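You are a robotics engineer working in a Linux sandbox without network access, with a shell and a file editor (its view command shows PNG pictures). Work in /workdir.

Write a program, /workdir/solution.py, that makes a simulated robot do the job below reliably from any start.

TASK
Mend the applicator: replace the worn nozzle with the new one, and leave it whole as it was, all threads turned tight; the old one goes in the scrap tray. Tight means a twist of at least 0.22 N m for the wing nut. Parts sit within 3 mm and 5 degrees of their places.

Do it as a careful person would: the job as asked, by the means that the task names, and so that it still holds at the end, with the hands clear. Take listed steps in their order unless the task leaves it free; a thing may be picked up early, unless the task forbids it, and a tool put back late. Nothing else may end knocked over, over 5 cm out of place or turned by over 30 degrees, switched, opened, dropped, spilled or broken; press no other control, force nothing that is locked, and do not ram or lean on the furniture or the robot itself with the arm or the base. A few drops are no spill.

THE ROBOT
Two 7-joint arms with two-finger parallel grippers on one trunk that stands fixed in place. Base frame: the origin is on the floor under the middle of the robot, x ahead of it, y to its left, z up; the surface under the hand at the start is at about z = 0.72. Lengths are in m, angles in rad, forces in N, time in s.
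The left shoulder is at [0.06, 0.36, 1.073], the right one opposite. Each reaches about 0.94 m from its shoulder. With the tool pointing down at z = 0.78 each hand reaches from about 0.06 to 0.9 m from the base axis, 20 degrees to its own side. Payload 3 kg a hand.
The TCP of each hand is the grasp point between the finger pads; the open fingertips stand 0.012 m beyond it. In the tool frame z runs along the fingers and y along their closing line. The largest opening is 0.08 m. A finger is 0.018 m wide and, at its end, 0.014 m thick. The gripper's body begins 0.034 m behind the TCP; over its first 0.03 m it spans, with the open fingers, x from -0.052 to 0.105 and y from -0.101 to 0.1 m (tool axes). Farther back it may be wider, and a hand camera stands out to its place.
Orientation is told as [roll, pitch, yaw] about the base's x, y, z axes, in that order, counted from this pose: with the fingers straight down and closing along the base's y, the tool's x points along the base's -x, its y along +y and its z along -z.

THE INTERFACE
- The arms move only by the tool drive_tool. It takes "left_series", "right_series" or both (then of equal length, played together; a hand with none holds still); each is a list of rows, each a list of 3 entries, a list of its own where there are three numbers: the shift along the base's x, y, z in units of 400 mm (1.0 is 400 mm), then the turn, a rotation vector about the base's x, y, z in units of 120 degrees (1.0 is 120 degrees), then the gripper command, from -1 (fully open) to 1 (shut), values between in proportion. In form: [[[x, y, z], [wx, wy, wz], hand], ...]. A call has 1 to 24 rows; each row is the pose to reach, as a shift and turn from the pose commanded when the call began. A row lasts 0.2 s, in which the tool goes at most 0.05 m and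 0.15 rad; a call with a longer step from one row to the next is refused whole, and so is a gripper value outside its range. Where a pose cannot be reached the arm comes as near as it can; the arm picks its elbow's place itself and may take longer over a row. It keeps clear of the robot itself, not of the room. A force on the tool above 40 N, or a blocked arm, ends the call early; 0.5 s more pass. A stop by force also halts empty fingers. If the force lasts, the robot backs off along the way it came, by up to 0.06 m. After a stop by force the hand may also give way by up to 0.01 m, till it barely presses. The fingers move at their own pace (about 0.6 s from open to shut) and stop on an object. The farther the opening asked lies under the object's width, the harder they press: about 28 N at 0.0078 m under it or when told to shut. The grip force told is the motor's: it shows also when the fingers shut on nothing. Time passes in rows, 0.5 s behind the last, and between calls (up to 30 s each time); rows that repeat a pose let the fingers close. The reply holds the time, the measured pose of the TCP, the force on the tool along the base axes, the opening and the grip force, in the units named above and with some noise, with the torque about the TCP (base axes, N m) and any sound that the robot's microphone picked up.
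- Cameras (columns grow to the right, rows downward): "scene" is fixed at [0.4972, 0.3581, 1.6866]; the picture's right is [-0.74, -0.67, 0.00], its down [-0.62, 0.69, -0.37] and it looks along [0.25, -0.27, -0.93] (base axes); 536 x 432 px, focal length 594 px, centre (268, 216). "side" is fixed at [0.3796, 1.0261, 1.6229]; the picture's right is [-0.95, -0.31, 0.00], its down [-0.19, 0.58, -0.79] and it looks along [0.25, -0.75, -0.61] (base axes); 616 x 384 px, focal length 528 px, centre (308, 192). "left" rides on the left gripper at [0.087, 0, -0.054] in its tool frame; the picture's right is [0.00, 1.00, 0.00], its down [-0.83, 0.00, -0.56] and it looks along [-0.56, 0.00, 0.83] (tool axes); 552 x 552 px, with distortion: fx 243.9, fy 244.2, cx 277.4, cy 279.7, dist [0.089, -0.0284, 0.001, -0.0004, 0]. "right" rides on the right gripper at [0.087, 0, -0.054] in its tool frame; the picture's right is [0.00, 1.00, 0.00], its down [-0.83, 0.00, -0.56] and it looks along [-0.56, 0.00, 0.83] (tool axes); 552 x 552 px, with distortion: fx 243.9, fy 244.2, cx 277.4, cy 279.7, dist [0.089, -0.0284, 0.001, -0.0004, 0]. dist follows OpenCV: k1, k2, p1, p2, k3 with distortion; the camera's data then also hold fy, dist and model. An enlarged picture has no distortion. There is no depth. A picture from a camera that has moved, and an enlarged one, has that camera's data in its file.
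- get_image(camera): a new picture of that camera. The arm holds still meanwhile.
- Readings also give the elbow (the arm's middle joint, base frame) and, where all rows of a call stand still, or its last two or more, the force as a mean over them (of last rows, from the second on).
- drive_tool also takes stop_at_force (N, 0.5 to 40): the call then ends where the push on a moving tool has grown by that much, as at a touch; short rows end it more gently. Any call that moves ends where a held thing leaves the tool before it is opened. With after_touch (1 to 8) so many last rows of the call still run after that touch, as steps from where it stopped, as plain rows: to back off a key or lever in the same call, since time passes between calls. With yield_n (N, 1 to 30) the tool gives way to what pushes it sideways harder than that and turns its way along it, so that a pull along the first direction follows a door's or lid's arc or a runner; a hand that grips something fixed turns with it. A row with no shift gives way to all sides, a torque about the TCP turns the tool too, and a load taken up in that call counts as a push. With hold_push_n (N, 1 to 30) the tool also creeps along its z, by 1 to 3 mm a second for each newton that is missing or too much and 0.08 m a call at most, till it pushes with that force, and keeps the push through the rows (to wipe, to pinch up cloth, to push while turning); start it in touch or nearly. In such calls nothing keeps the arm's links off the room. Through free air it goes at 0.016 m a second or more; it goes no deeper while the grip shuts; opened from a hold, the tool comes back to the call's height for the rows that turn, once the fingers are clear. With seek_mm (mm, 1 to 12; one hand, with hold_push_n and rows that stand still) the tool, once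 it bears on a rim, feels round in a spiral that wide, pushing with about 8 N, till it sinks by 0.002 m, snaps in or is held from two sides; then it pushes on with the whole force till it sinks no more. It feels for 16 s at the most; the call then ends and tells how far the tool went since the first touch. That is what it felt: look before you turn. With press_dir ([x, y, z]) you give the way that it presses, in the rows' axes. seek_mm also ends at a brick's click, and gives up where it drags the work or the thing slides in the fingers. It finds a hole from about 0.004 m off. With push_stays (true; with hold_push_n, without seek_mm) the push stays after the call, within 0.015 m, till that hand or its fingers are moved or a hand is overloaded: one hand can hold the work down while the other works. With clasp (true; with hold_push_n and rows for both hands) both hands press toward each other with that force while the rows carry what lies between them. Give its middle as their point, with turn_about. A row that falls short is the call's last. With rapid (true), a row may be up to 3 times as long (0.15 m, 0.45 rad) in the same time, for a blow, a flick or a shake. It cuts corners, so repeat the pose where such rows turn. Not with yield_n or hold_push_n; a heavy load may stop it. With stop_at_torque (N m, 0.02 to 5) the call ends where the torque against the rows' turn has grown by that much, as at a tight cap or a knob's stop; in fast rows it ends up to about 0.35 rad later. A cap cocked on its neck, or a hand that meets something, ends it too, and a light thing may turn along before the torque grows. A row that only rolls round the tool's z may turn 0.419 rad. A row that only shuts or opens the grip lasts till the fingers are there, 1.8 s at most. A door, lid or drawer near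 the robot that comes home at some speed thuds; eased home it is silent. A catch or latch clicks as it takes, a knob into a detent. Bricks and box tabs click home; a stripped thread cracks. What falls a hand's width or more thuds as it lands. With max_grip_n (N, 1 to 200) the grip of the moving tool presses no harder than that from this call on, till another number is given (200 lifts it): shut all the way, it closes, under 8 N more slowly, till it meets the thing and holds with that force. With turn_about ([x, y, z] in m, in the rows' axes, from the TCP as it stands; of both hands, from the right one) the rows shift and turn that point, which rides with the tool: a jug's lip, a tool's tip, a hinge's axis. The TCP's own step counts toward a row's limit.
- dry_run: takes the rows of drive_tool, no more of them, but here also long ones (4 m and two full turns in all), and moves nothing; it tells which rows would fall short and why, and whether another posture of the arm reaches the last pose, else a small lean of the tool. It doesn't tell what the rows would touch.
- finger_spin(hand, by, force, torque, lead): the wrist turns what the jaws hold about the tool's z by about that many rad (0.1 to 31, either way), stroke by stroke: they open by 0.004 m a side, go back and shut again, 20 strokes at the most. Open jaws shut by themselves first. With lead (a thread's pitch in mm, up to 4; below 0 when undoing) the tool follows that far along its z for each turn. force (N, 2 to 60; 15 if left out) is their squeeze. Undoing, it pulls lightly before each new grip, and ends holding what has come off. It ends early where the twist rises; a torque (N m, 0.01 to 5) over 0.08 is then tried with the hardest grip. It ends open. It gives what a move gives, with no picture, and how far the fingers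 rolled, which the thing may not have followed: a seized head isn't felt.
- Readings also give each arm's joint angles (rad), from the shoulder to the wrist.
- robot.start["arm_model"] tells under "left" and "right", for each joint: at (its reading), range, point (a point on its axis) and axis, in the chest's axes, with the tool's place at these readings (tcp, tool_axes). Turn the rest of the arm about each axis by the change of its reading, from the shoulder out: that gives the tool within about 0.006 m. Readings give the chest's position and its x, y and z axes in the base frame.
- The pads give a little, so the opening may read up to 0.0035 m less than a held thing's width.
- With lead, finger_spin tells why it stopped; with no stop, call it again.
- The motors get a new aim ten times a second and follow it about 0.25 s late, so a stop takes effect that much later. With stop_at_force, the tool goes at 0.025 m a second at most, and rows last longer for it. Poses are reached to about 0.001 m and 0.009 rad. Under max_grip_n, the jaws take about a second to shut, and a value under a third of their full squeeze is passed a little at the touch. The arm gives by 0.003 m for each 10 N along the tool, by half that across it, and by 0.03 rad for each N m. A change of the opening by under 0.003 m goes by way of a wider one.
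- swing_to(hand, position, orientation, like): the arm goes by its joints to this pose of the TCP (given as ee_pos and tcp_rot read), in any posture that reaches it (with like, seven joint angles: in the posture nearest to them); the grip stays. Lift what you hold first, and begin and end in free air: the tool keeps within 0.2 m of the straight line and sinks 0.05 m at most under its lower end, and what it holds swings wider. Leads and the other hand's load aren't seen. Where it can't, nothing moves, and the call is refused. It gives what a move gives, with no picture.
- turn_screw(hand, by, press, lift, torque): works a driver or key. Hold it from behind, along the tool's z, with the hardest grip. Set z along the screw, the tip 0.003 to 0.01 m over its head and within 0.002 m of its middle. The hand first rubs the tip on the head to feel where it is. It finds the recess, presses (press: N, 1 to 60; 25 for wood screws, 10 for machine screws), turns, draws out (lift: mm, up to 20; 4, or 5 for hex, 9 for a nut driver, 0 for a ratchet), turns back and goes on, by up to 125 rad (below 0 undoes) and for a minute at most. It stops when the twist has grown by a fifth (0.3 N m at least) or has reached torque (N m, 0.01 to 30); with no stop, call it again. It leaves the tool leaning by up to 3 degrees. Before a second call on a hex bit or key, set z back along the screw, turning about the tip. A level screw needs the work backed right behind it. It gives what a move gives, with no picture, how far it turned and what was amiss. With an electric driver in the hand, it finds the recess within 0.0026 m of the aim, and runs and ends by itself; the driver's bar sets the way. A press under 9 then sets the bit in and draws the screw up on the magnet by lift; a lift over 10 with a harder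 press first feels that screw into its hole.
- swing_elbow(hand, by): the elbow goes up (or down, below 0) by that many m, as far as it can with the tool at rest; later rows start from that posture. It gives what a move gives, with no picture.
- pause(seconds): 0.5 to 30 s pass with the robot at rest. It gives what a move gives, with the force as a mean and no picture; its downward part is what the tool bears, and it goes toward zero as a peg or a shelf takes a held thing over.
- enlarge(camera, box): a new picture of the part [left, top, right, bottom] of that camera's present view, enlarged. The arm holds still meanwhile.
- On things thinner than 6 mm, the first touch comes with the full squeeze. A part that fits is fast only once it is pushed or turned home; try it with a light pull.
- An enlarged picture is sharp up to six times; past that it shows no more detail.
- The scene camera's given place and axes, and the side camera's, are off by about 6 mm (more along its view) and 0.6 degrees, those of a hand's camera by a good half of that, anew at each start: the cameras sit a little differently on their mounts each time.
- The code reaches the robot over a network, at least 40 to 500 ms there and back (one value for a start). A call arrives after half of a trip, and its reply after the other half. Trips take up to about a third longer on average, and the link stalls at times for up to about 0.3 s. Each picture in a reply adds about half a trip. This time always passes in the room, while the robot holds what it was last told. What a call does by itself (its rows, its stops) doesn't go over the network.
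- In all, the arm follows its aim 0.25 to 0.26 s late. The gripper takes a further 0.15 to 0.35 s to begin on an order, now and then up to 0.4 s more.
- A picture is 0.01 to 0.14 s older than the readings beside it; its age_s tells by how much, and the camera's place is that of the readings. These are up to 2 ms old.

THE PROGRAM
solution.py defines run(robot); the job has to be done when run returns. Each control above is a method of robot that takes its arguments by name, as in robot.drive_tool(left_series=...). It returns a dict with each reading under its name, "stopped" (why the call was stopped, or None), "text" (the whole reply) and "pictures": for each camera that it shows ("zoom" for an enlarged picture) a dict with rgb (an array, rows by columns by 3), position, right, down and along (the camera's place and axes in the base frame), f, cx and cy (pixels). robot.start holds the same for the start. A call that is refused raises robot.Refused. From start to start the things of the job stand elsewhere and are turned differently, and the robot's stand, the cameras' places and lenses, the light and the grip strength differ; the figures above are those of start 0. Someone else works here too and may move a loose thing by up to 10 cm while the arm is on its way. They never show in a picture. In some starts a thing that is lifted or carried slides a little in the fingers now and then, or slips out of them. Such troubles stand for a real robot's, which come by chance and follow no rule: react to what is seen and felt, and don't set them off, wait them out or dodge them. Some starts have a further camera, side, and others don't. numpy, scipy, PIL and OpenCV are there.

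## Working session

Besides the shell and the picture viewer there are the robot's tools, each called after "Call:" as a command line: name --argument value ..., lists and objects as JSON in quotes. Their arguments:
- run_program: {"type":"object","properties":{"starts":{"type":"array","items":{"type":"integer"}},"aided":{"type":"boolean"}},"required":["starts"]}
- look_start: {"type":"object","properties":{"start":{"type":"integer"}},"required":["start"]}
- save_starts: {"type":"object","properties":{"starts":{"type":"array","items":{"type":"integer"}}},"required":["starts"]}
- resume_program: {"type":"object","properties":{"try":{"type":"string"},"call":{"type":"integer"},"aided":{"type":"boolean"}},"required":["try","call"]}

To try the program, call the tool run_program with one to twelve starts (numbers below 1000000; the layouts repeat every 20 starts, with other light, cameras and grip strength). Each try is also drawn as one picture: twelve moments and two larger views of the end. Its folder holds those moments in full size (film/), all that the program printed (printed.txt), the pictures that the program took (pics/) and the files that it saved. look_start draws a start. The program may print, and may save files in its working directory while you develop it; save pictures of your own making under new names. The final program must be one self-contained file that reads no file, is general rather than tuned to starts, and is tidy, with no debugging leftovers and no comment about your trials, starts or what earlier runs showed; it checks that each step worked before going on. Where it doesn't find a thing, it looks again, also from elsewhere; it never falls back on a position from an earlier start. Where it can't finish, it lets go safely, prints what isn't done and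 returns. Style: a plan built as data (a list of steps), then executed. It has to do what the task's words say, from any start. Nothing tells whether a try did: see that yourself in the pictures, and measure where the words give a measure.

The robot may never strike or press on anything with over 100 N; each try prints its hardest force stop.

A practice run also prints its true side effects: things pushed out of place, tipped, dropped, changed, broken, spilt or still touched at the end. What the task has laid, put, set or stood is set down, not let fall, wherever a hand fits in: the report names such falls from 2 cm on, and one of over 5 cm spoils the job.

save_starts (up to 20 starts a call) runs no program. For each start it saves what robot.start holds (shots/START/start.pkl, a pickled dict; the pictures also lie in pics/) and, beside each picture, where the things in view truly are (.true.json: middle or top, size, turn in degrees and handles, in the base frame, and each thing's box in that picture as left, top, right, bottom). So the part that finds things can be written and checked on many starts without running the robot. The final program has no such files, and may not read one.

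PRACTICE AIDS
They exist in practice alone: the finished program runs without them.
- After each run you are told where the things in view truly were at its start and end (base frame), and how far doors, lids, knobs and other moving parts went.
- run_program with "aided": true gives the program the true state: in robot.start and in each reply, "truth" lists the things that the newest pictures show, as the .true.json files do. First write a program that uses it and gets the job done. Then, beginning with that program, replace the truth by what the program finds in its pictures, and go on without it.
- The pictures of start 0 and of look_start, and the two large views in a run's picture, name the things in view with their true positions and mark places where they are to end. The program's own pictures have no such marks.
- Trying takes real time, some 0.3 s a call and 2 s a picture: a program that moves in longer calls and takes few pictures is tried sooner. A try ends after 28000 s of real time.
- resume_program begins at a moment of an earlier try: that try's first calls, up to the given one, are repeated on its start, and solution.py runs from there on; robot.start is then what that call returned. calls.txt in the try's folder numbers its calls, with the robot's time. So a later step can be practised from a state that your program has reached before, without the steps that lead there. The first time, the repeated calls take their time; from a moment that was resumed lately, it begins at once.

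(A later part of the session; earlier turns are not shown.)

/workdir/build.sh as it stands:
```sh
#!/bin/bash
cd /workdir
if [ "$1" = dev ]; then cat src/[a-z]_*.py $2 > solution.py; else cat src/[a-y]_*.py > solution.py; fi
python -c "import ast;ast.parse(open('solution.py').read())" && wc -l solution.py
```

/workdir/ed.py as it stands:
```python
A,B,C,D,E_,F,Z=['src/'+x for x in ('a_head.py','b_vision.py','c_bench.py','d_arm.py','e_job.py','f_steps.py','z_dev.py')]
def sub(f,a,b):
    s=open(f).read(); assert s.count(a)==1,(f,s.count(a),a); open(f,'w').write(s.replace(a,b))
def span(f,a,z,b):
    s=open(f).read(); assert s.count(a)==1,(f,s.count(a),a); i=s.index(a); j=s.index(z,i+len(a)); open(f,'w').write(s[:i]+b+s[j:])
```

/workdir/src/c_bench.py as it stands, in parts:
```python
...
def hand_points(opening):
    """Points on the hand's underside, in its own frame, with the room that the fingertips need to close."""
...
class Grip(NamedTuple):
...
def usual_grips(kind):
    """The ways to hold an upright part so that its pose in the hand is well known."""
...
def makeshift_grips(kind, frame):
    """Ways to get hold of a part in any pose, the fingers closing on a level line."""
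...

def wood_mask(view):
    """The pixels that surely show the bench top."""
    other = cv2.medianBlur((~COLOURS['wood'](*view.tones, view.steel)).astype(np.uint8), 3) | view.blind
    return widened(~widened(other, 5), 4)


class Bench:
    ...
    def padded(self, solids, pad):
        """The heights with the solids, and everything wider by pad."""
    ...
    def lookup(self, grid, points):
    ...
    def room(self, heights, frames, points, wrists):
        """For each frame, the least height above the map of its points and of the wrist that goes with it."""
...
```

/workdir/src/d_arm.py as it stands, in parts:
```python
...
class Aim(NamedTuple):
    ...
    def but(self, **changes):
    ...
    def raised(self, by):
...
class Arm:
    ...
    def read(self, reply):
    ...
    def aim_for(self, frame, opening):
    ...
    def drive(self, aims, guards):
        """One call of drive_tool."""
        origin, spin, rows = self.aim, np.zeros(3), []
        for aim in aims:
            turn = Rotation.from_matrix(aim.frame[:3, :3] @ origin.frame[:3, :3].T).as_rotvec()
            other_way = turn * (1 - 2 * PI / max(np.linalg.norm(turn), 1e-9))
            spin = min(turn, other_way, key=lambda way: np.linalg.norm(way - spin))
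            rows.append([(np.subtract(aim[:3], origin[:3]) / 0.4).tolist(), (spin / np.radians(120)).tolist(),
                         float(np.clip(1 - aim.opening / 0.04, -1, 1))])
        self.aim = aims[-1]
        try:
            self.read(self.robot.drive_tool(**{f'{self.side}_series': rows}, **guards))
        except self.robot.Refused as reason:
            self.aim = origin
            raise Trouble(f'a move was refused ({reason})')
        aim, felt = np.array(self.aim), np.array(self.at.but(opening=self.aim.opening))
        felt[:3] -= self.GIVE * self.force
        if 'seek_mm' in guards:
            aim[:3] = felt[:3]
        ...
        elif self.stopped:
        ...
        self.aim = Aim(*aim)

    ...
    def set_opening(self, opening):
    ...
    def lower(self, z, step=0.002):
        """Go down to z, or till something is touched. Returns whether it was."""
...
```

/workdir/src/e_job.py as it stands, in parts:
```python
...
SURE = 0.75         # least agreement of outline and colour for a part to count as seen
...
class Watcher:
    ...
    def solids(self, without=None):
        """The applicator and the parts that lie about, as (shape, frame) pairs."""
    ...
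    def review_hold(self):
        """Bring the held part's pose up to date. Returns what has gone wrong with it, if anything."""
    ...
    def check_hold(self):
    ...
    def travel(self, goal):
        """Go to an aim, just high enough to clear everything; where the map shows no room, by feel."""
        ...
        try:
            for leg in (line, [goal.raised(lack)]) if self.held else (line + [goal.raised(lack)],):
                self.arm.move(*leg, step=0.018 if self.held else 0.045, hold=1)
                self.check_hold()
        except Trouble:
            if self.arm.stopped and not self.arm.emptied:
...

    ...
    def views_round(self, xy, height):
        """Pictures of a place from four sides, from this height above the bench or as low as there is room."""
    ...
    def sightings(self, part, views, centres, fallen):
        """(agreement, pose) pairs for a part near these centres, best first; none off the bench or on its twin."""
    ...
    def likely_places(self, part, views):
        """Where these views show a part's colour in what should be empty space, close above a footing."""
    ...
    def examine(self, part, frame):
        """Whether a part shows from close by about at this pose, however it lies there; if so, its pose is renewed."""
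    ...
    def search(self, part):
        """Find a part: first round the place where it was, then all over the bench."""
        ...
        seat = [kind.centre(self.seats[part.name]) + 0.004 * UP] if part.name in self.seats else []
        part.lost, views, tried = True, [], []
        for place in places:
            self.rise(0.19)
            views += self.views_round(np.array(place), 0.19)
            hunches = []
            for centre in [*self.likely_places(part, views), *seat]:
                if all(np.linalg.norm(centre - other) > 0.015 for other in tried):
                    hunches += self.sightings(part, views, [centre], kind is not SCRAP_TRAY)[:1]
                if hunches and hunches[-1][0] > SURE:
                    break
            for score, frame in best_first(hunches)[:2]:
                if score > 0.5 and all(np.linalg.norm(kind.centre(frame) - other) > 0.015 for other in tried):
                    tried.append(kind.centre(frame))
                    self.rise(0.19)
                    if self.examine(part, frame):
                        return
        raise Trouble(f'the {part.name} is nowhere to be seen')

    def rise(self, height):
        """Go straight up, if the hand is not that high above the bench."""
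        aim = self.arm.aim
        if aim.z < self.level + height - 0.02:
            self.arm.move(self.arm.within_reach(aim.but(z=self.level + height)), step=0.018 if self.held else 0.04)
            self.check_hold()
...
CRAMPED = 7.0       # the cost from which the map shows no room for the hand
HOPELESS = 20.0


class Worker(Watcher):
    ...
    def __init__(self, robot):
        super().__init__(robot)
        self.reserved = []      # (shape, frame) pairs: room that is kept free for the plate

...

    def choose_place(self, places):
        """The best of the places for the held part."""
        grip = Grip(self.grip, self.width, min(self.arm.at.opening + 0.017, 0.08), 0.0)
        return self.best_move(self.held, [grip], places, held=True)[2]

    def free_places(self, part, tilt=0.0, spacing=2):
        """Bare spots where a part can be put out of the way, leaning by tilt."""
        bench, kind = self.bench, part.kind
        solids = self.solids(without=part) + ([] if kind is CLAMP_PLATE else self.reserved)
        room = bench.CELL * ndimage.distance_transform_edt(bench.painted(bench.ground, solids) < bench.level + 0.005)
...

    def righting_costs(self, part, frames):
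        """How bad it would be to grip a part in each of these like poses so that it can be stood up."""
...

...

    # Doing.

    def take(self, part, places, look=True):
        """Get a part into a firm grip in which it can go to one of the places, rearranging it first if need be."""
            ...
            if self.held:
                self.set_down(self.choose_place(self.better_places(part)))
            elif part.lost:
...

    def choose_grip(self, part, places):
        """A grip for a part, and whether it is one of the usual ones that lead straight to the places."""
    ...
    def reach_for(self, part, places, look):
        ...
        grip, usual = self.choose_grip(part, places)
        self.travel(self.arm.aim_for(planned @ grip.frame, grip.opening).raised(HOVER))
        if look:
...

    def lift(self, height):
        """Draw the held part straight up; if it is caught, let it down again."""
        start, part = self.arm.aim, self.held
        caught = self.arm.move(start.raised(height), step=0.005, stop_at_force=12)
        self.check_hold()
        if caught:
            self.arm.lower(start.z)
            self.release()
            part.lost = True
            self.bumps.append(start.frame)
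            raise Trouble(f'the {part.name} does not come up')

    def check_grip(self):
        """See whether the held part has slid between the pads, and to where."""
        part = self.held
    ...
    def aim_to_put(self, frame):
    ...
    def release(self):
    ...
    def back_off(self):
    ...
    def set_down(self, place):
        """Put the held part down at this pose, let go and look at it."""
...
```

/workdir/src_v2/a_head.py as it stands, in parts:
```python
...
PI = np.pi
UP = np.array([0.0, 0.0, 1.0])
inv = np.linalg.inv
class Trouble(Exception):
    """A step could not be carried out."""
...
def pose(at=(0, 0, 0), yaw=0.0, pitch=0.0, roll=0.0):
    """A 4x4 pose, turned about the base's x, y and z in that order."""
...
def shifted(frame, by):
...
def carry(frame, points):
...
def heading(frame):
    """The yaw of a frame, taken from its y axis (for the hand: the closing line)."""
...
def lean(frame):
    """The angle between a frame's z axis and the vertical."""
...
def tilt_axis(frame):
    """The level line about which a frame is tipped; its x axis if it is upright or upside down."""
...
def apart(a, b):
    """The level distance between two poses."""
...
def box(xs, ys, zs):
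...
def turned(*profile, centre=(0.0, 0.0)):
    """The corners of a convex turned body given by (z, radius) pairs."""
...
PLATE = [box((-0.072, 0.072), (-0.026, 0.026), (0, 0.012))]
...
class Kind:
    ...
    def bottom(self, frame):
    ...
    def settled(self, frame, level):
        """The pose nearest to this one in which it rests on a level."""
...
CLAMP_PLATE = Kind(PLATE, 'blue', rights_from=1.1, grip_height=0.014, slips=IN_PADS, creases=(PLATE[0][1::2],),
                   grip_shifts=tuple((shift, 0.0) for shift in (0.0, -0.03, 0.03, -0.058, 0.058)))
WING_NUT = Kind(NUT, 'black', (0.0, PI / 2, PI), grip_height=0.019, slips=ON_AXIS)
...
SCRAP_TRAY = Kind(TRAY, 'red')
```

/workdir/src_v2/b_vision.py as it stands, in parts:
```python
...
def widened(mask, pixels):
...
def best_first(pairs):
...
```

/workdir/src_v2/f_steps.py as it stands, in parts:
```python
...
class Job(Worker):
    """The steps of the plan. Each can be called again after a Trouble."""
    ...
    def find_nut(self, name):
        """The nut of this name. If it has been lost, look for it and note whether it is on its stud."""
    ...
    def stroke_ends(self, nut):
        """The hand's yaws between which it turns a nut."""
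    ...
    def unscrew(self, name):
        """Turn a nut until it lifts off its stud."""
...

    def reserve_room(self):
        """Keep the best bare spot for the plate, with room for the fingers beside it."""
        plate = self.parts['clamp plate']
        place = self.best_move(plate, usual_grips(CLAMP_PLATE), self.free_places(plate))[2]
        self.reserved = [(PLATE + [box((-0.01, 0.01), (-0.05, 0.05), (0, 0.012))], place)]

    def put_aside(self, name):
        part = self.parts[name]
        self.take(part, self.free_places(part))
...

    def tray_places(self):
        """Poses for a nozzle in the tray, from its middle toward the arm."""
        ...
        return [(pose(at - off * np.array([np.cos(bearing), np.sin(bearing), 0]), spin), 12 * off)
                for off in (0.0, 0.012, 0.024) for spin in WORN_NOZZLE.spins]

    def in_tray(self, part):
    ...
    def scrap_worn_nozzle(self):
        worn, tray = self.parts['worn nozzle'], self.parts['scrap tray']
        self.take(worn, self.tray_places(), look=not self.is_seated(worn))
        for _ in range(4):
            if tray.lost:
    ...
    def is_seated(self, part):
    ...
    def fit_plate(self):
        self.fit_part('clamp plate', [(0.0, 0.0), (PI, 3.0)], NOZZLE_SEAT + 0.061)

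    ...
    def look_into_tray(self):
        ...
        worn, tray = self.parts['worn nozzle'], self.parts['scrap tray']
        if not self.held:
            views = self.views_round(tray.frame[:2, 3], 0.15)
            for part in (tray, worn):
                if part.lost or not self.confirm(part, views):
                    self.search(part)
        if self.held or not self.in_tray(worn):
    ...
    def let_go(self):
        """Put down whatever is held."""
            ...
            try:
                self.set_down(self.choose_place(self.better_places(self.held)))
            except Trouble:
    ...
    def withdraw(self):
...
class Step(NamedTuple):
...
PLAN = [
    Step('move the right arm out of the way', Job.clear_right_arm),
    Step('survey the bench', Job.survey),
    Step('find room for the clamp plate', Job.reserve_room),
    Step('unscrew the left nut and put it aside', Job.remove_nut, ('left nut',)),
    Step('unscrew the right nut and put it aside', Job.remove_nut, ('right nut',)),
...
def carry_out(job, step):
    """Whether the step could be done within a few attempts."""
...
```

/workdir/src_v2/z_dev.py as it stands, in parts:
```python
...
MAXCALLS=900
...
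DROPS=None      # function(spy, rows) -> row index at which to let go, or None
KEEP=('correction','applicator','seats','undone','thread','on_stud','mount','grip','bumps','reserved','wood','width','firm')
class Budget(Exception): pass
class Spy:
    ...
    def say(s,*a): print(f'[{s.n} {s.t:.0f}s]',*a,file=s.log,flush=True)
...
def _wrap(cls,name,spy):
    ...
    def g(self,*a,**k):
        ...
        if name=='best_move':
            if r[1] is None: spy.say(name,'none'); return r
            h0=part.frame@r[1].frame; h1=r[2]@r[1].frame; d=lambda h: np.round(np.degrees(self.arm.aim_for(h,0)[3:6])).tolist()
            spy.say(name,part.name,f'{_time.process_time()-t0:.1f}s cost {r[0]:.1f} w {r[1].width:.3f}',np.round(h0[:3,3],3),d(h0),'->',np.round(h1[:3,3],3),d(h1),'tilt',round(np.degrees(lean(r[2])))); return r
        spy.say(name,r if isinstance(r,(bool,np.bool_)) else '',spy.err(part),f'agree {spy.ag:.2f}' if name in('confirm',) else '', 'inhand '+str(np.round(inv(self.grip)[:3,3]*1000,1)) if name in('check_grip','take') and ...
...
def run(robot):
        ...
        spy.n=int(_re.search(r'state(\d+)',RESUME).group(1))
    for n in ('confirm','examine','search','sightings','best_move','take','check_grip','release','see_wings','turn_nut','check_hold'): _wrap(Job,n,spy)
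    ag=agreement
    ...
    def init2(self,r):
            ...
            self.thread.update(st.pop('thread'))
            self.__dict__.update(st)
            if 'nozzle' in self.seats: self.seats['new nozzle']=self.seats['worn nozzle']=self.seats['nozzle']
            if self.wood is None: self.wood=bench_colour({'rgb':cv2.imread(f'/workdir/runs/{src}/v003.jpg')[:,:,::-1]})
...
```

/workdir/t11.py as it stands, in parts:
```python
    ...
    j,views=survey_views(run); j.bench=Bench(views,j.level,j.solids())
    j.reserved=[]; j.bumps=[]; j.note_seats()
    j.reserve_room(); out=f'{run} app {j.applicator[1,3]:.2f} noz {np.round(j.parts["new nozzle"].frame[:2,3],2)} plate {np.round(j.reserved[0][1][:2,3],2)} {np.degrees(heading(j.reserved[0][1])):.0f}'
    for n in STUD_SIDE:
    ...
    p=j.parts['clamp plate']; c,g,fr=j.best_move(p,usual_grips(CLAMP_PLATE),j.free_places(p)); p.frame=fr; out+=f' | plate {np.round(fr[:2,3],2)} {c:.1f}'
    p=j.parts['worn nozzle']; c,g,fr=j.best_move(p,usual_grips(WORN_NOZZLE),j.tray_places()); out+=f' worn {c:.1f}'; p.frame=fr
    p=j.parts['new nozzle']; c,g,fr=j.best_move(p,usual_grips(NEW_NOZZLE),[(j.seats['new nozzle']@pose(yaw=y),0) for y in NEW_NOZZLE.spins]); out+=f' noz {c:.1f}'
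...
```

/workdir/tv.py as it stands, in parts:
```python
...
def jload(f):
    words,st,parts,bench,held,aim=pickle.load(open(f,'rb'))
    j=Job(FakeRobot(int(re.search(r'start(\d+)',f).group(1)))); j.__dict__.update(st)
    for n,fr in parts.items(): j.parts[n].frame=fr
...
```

```bash
cd /workdir && python3 - <<'E'
exec(open('ed.py').read())
# presses
sub(C,'''def wood_mask(view):''','''def presses(kind, frame):
    """Ways to set the shut fingertips on top of a part, as Grips."""
    points = carry(frame, kind.points)
    top = points[points[:, 2] > points[:, 2].max() - 0.003].mean(0)
    return [Grip(inv(frame) @ pose(top, yaw, pitch) @ pose((-0.006 * np.sign(pitch), aside, 0.012)), 0.0, 0.0,
                 abs(pitch) + 80 * abs(aside))
            for yaw in np.arange(16) * PI / 8 for pitch in np.radians([-24, -6, 0, 6, 24, 44])
            for aside in (-0.009, 0.0, 0.009)]


def wood_mask(view):''')
sub(D,"if 'seek_mm' in guards:","if 'hold_push_n' in guards:")
# travel: rise first when holding
sub(E_,"""            for leg in (line, [goal.raised(lack)]) if self.held else (line + [goal.raised(lack)],):
                self.arm.move(*leg, step=0.018 if self.held else 0.045, hold=1)
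                self.check_hold()
""","""            for leg in (line[:1], line[1:], [goal.raised(lack)]) if self.held else (line + [goal.raised(lack)],):
                self.arm.move(*leg, step=0.018 if self.held else 0.045, hold=1)
                self.check_hold()
""")
# search
span(E_,"        part.lost, views, tried = True, [], []","        raise Trouble(f'the {part.name} is nowhere",'''        part.lost, views, tried = True, [], []

        def untried(centre):
            return all(np.linalg.norm(centre - other) > 0.015 for other in tried)

        while places and len(tried) < 12:
            self.rise(0.19)
            views += self.views_round(np.array(places.pop(0)), 0.19)
            hunches = []
            for centre in filter(untried, [*self.likely_places(part, views), *seat]):
                hunches += self.sightings(part, views, [centre], kind is not SCRAP_TRAY)[:1]
                if hunches and hunches[-1][0] > SURE:
                    break
            for score, frame in best_first(hunches)[:2]:
                if score > 0.5 and untried(kind.centre(frame)):
                    tried.append(kind.centre(frame))
                    self.rise(0.19)
                    if self.examine(part, frame):
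                        return
                    if score > SURE:    # it has been moved since these views were taken
                        views, places = [], [tried[-1][:2], *places]
                        break
''')
span(E_,"        self.reserved = []      #","    def choose_place(self",'''        self.reserved = {}      # for a part, the (shape, frame) of the room that is kept free for it

    # Choosing.

    def kept_free(self, part):
        return [room for other, room in self.reserved.items() if other is not part]

    def cost_function(self, part, kept_free=()):
        """A function that tells how bad hand poses at a part are, for lack of room or of reach."""
        obstacles = [*self.obstacles(without=part), *kept_free]
        maps = [(self.bench.padded(obstacles, pad), weight) for pad, weight in ((0.0, 8), (0.005, 2), (0.015, 0.8))]

        def crowding(frames, points, maps):
            wrists = self.arm.wrists(frames)
            return sum(weight * np.interp(self.bench.room(heights, frames, points, wrists),
                                          [-0.05, -0.004, 0.002], [2, 1, 0]) for heights, weight in maps)

        def cost(frames, opening, extra=0.0, limit=OUT):
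            """The costs with the extra ones; OUT for all but the likeliest few under the limit."""
            strain, points = self.arm.strain(frames), hand_points(opening)
            known = extra + np.where(strain < 10, strain, OUT)
            for bump in self.bumps:
                off = np.abs(frames - bump)
                known += CRAMPED * ((off[:, :3, :3] < 0.35).all((1, 2)) & (off[:, :2, 3] < 0.02).all(1))
            few = np.flatnonzero(known < limit)
            rough = known[few] + crowding(frames[few], points[::7], maps[:1])
            few = few[np.argsort(rough)[:min(np.sum(rough < limit), 300)]]
            total = np.full(len(frames), OUT)
            total[few] = known[few] + crowding(frames[few], points, maps)
            return total
        return cost

    def best_move(self, part, grips, places, held=False):
        """The Move that serves best for gripping a part and taking it to one of the places."""
        cost, cost_there = self.cost_function(part), self.cost_function(part, self.kept_free(part))
        frames, extra = map(np.array, zip(*places))
        here = [0.0 if held else cost((part.frame @ grip.frame)[None], grip.opening)[0] for grip in grips]
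        best = Move(np.inf, np.inf, None, None)
        for crowding, grip in sorted(zip(here, grips), key=lambda pair: pair[0] + pair[1].extra):
            first = crowding + grip.extra
            if first + extra.min() >= best.cost:
                break
            totals = first + cost_there(frames @ grip.frame, grip.opening, extra, min(best.cost - first, OUT))
            if totals.min() < best.cost:
                best = Move(totals.min(), crowding, grip, frames[totals.argmin()])
        return best

''')
sub(E_,"""HOPELESS = 20.0
""",'''HOPELESS = 20.0     # the cost from which a grip is not even tried by feel
OUT = 100.0


class Move(NamedTuple):
    cost: float
    crowding: float     # the share of the cost that is due to the hand's pose as it grips
    grip: Grip
    place: np.ndarray
''')
sub(E_,"places, held=True)[2]","places, held=True).place")
sub(E_,"self.solids(without=part) + ([] if kind is CLAMP_PLATE else self.reserved)","self.solids(without=part) + self.kept_free(part)")
span(E_,"    def righting_costs(self","    # Doing.",'''    def with_righting(self, part, places):
        """These like places for a lying part, with the cost of gripping it there so that it can be stood up."""
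        cost, kind = self.cost_function(part), part.kind
        frames, extra = map(np.array, zip(*places))
        x, y, _ = tilt_axis(frames[0])
        at = np.maximum(kind.centre(frames[0]), (-1, -1, self.level + 0.018))
        hands = [pose(at, np.arctan2(-x, y), 0.8), pose(at, np.arctan2(x, -y), -0.5)]
        return zip(frames, np.min([cost(frames @ inv(frames[0]) @ hand, 0.06, extra) for hand in hands], axis=0))

    def with_regrip(self, part, places, goals):
        """The places with the cost of a usual grip, once the part has settled there, that leads on to the goals."""
        cost, grips = self.cost_function(part), usual_grips(part.kind)
        (frames, extra), (ends, end_extra) = map(np.array, zip(*places)), map(np.array, zip(*goals))
        upright = np.array([pose((*frame[:2, 3], self.level), heading(frame)) for frame in frames])
        return zip(frames, np.min([cost(upright @ grip.frame, grip.opening, extra)
                                   + min(cost(ends @ grip.frame, grip.opening, end_extra - end_extra.min()).min(), 10)
                                   for grip in grips[::1 + len(grips) // 20]], axis=0))

    def better_places(self, part, goals):
        """Places in the open for a part that lies or is held badly; the more upright, the better."""
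        kind, places = part.kind, []
        for share in (0.0, 0.5, 1.0):
            standing = self.with_regrip(part, self.free_places(part, share * kind.rights_from, 4), goals)
            places += [(frame, extra + share) for frame, extra in standing]
        onward = min(extra for _, extra in places)
        for rest in kind.rests[1:]:
            if rest < lean(part.frame) + 0.4:
                lying = self.with_righting(part, self.free_places(part, rest, 4))
                places += [(frame, extra + onward + 3 + 1.5 * rest) for frame, extra in lying]
        return [(frame, extra + 5 * sum(apart(frame, other) < 0.025 and abs(lean(frame) - lean(other)) < 0.6
                                        for other in part.awkward)) for frame, extra in places]

    def drag_places(self, part):
        """Places to which a part can slide, with the cost of gripping it there."""
        bench, cost, points = self.bench, self.cost_function(part), carry(part.frame, part.kind.points)
        ways = turned((0, 0.03), (0, 0.055))[::2]
        frames = np.array([shifted(part.frame, way) for way in ways])
        swept = points + np.linspace(0, ways, 6)[:, :, None]
        blocked = (bench.lookup(bench.padded(self.obstacles(without=part), 0.0), swept) > swept[..., 2]).mean(2)
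        extra = 40 * (blocked - blocked[0]).max(0) + 20 * bench.lookup(widened(bench.off, 6), frames[:, :3, 3])
        return list(zip(frames, extra + np.min([np.full(len(frames), HOPELESS)] + [
            cost(frames @ grip.frame, grip.opening, grip.extra)
            for grip in makeshift_grips(part.kind, part.frame)[::5]], axis=0)))

''')
sub(E_,"self.set_down(self.choose_place(self.better_places(part)))","self.set_down(self.choose_place(self.better_places(part, places)))")
span(E_,"    def choose_grip(self","        self.travel(self.arm.aim_for(planned",'''    def choose_move(self, part, places):
        """A Move for a part, and whether its grip is one of the usual ones that lead straight to the places."""
        usual = self.best_move(part, usual_grips(part.kind) if lean(part.frame) < 0.1 else [], places)
        if usual.cost - min(extra for _, extra in places) < CRAMPED:
            return usual, True
        part.awkward.append(part.frame)
        makeshift = self.best_move(part, makeshift_grips(part.kind, part.frame), self.better_places(part, places))
        return (usual, True) if usual.cost < makeshift.cost + 1 else (makeshift, False)

    def drag_clear(self, part):
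        """Press the shut fingers on a part and draw it into the open. Returns whether there was room to try."""
        arm, move = self.arm, self.best_move(part, presses(part.kind, part.frame), self.drag_places(part))
        if move.crowding > CRAMPED:
            return False
        start, end = (arm.aim_for(frame @ move.grip.frame, 0.0) for frame in (part.frame, move.place))
        self.bumps.append(start.frame)
        self.travel(start.raised(0.012))
        part.lost = True
        if arm.lower(start.z - 0.006):
            arm.move(end.but(z=arm.aim.z), step=0.004, hold_push_n=3, press_dir=[0, 0, -1], stop_at_force=10)
            part.frame = move.place
        self.back_off()
        return True

    def reach_for(self, part, places, look):
        """Go to a part and, unless a look shows that it is not as expected, grip and lift it."""
        planned = part.frame
        (_, crowding, grip, _), usual = self.choose_move(part, places)
        if crowding > CRAMPED and self.drag_clear(part):
            return
        if crowding > HOPELESS:
            part.lost = True
            raise Trouble(f'the {part.name} lies where the hand cannot get at it')
''')
span(E_,"    def lift(self, height):","    def check_grip(self",'''    def lift(self, height):
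        """Draw the held part straight up; if it is caught or does not stay in the grip, let it down again."""
        start, part = self.arm.aim, self.held
        caught = self.arm.move(start.raised(height), step=0.005, hold=4, stop_at_force=12)
        mishap = self.review_hold()
        if caught or mishap:
            if self.arm.at.opening > 0.003:
                self.arm.lower(start.z)
            self.release()
            part.lost = True
            self.bumps += [] if mishap else [start.frame]
            raise Trouble(mishap or f'the {part.name} does not come up')

''')
sub(E_,"""        self.release()
        part.frame = part.kind.settled(part.frame, part.kind.bottom(place))
""","""        self.release()
        self.reserved.pop(part, None)
        part.frame = part.kind.settled(part.frame, part.kind.bottom(place))
""")
span(F,"    def reserve_room(self):","    def put_aside(self",'''    def reserve_room(self):
        """Keep room for the worn nozzle in the tray, and the best bare spot for the plate and the fingers."""
        plate = self.parts['clamp plate']
        self.reserved[self.parts['worn nozzle']] = [turned((0, 0.025), (0.061, 0.025))], self.tray_places(0.01)[0][0]
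        place = self.best_move(plate, usual_grips(CLAMP_PLATE), self.free_places(plate)).place
        self.reserved[plate] = PLATE + [box((-0.01, 0.01), (-0.05, 0.05), (0, 0.012))], place

''')
sub(F,"def tray_places(self):","def tray_places(self, nearest=0.0):")
sub(F,"for off in (0.0, 0.012, 0.024) for spin","for off in (nearest, 0.012, 0.024) for spin")
sub(F,"""        self.take(worn, self.tray_places(), look=not self.is_seated(worn))
""","""        if worn.lost:
            self.search(worn)
        if not self.held and self.in_tray(worn) and sum(apart(worn.frame, old) < 0.06 for old in worn.awkward) > 2:
            print('the worn nozzle fell into the tray and cannot be gripped there; it stays as it lies')
            return
        self.take(worn, self.tray_places(), look=not self.is_seated(worn))
""")
sub(F,"[(0.0, 0.0), (PI, 3.0)]","[(0.0, 0.0), (PI, 8.0)]")
sub(F,"self.set_down(self.choose_place(self.better_places(self.held)))","self.set_down(self.choose_place(self.better_places(self.held, self.free_places(self.held))))")
sub(F,"""        if not self.held:
            arm.set_opening(float(""","""        if not self.held:
            if arm.aim.opening == 0 and arm.at.opening > 0.004:     # the fingers may have caught something else
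                arm.move(arm.aim, hold=2)
                arm.lower(arm.aim.z - 0.05 * (arm.at.opening > 0.004))
            arm.set_opening(float(""")
sub(F,"Step('find room for the clamp plate', Job.reserve_room)","Step('find room for the parts', Job.reserve_room)")
# dev
sub(Z,"""            if r[1] is None: spy.say(name,'none'); return r
            h0=part.frame@r[1].frame; h1=r[2]@r[1].frame;""","""            if r.grip is None: return r
            h0=part.frame@r.grip.frame; h1=r.place@r.grip.frame;""")
sub(Z,"cost {r[0]:.1f} w {r[1].width:.3f}'","cost {r.cost:.1f}/{r.crowding:.1f} w {r.grip.width:.3f}'")
sub(Z,"round(np.degrees(lean(r[2]))))","round(np.degrees(lean(r.place))))")
sub(Z,"'take','check_grip',","'take','drag_clear','check_grip',")
sub(Z,"'bumps','reserved','wood'","'bumps','wood'")
sub(Z,"            self.__dict__.update(st)\n","            st.pop('reserved',None); self.__dict__.update(st)\n")
sub('tv.py',"j.__dict__.update(st)","st.pop('reserved',None); j.__dict__.update(st)")
s=open('t11.py').read()
s=s.replace("j.reserved=[]","j.reserved={}").replace("j.reserved[0][1]","j.reserved[j.parts['clamp plate']][1]".replace("'",'"')).replace("c,_,fr=","c,_,_,fr=").replace("c,g,fr=","c,_,g,fr=")
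s=s.replace("out+=f' worn {c:.1f}'; p.frame=fr","out+=f' worn {c:.1f}'; p.frame=fr; j.reserved={}")
open('t11.py','w').write(s)
E
time timeout 570 python3 t11.py 030_start{20..31} 017_start{12,14,17,18,19} 015_start1{5,6} 014_start13
```

```text
030_start20 app 0.25 noz [0.61 0.14] plate [0.62 0.01] -90 | [0.63 0.28] 2.7 | [0.58 0.23] 3.7 | plate [0.62 0.01] 5.7 worn 0.0 noz 0.0 back 2.6 0.2 0.3
030_start21 app 0.25 noz [0.67 0.25] plate [0.61 0.13] -90 | [0.59 0.27] 4.4 | [0.72 0.11] 2.8 | plate [0.61 0.13] 5.2 worn 0.1 noz 0.0 back 2.6 0.2 1.5
030_start22 app 0.25 noz [0.6  0.24] plate [0.66 0.11] 0 | [0.71 0.03] 5.9 | [0.57 0.17] 6.3 | plate [0.66 0.11] 6.5 worn 0.0 noz 0.0 back 3.5 0.3 0.3
030_start23 app 0.20 noz [0.6  0.07] plate [0.73 0.03] 45 | [0.63 0.21] 1.8 | [ 0.62 -0.04] 2.9 | plate [0.73 0.03] 6.0 worn 0.9 noz 0.0 back 2.6 0.2 0.3
030_start24 app 0.20 noz [0.66 0.2 ] plate [0.66 0.03] -90 | [0.58 0.11] 4.0 | [0.76 0.02] 3.3 | plate [0.66 0.03] 4.8 worn 0.3 noz 0.0 back 2.6 0.3 0.9
030_start25 app 0.20 noz [0.63 0.02] plate [0.74 0.03] -45 | [0.63 0.21] 1.7 | [0.63 0.15] 1.6 | plate [0.74 0.03] 5.8 worn 0.2 noz 0.0 back 2.5 0.2 0.6
030_start26 app 0.15 noz [0.66 0.1 ] plate [ 0.62 -0.04] -90 | [0.58 0.17] 3.2 | [ 0.73 -0.01] 3.7 | plate [ 0.62 -0.04] 5.7 worn 1.2 noz 0.0 back 2.6 0.3 1.8
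030_start27 app 0.15 noz [0.61 0.2 ] plate [0.58 0.08] -90 | [ 0.62 -0.09] 5.5 | [ 0.63 -0.15] 5.4 | plate [0.58 0.08] 6.8 worn 0.1 noz 0.0 back 2.6 0.2 0.2
030_start28 app 0.20 noz [0.82 0.06] plate [0.66 0.03] -90 | [0.63 0.21] 1.7 | [0.63 0.15] 1.6 | plate [0.66 0.03] 4.8 worn 1.7 noz 0.7 back 2.6 0.2 0.6
030_start29 app 0.20 noz [0.59 0.21] plate [0.6  0.07] -90 | [0.69 0.06] 5.3 | [ 0.6 -0.1] 4.7 | plate [0.6  0.07] 5.7 worn 0.2 noz 0.0 back 2.6 1.4 0.3
030_start30 app 0.20 noz [0.77 0.32] plate [0.63 0.06] -90 | [0.63 0.21] 1.7 | [0.73 0.03] 1.9 | plate [0.63 0.06] 5.0 worn 0.8 noz 1.2 back 2.6 0.2 0.6
030_start31 app 0.15 noz [0.82 0.1 ] plate [0.58 0.17] -90 | [ 0.62 -0.09] 5.5 | [ 0.63 -0.15] 5.1 | plate [0.58 0.17] 7.5 worn 0.0 noz 1.9 back 2.6 0.3 0.2
017_start12 app 0.20 noz [0.61 0.12] plate [0.7  0.02] 45 | [0.58 0.22] 3.4 | [0.59 0.02] 2.9 | plate [0.7  0.02] 4.9 worn 0.3 noz 0.0 back 2.6 0.3 0.3
017_start14 app 0.20 noz [ 0.63 -0.01] plate [0.58 0.2 ] -90 | [0.64 0.09] 3.3 | [0.71 0.05] 2.3 | plate [0.58 0.2 ] 6.3 worn 1.7 noz 0.0 back 2.6 0.3 0.3
017_start17 app 0.20 noz [0.61 0.07] plate [ 0.69 -0.  ] -90 | [0.63 0.21] 1.7 | [ 0.59 -0.03] 3.5 | plate [0.7  0.01] 5.1 worn 0.9 noz 0.0 back 2.6 0.2 0.3
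017_start18 app 0.20 noz [ 0.59 -0.06] plate [0.62 0.08] -90 | [0.63 0.21] 1.7 | [0.71 0.04] 1.2 | plate [0.63 0.08] 5.0 worn 0.8 noz 0.0 back 2.6 0.2 0.3
017_start19 app 0.20 noz [0.64 0.05] plate [0.58 0.2 ] -90 | [0.65 0.24] 5.0 | [0.72 0.06] 3.8 | plate [0.58 0.2 ] 7.0 worn 0.3 noz 0.0 back 2.6 1.8 1.5
015_start15 app 0.15 noz [0.67 0.16] plate [ 0.58 -0.15] -90 | [0.58 0.08] 3.9 | [0.59 0.15] 4.6 | plate [ 0.58 -0.15] 10.1 worn 0.1 noz 0.0 back 2.6 0.3 0.2
015_start16 app 0.20 noz [ 0.79 -0.03] plate [0.64 0.05] -90 | [0.63 0.21] 1.7 | [0.64 0.16] 2.9 | plate [0.65 0.07] 5.2 worn 0.0 noz 0.8 back 2.6 1.3 0.4
014_start13 app 0.15 noz [0.86 0.16] plate [0.58 0.15] -90 | [0.59 0.03] 3.7 | [0.66 0.03] 2.4 | plate [0.58 0.16] 6.5 worn 0.0 noz 2.0 back 2.6 0.3 0.3
real	0m58.525s
user	0m58.074s
sys	0m0.641s
```

```bash
cd /workdir && cat > exp/loop.py <<'E'
_left={'n':None}
def DROPS(spy,k):
    rows=k['left_series']
    if _left['n'] is None or len(k)>1 or rows[0][2]<0.9: return None
    if _left['n']>=len(rows): _left['n']-=len(rows); return None
    at=_left['n']; _left['n']=None
    return at
def EXPERIMENT(job):
    rng=np.random.default_rng(int(abs(SPY.start['right_ee_pos'][0])*1e4))
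    for step in PLAN[:3]: carry_out(job,step)
    name=('left nut','right nut')[rng.integers(2)]
    job.unscrew(name); nut=job.parts[name]
    def back(job):
        job.find_nut(name); high=job.stroke_ends(nut)[1]
        if name in job.on_stud: job.unscrew(name); return
        start=job.seats[name][:3,3]+UP*0.024
        places=[(pose(start,high+spin),0.0) for spin in WING_NUT.spins]
        job.take(nut,places)
        if _left.pop('arm',None): _left['n']=int(rng.integers(2,22))
        job.travel(job.aim_to_put(min(places,key=lambda p:abs(job.aim_to_put(p[0]).yaw-high))[0]))
    try:
        for cycle in range(2):
            _left['n']=int(rng.integers(0,14))
            ok=carry_out(job,Step('aside',Job.remove_nut,(name,))); print('aside',ok,SPY.n)
            if not ok: break
            _left['n']=None; _left['arm']=1
            ok=carry_out(job,Step('back',back)); print('back',ok,SPY.n)
            if not ok: break
        _left['n']=None
        job.let_go(); job.withdraw()
    except (Budget,Trouble) as e: print('ENDED',repr(e))
MAXCPU=420; MAXCALLS=600
E
./build.sh dev exp/loop.py
```

```text
1964 solution.py
```

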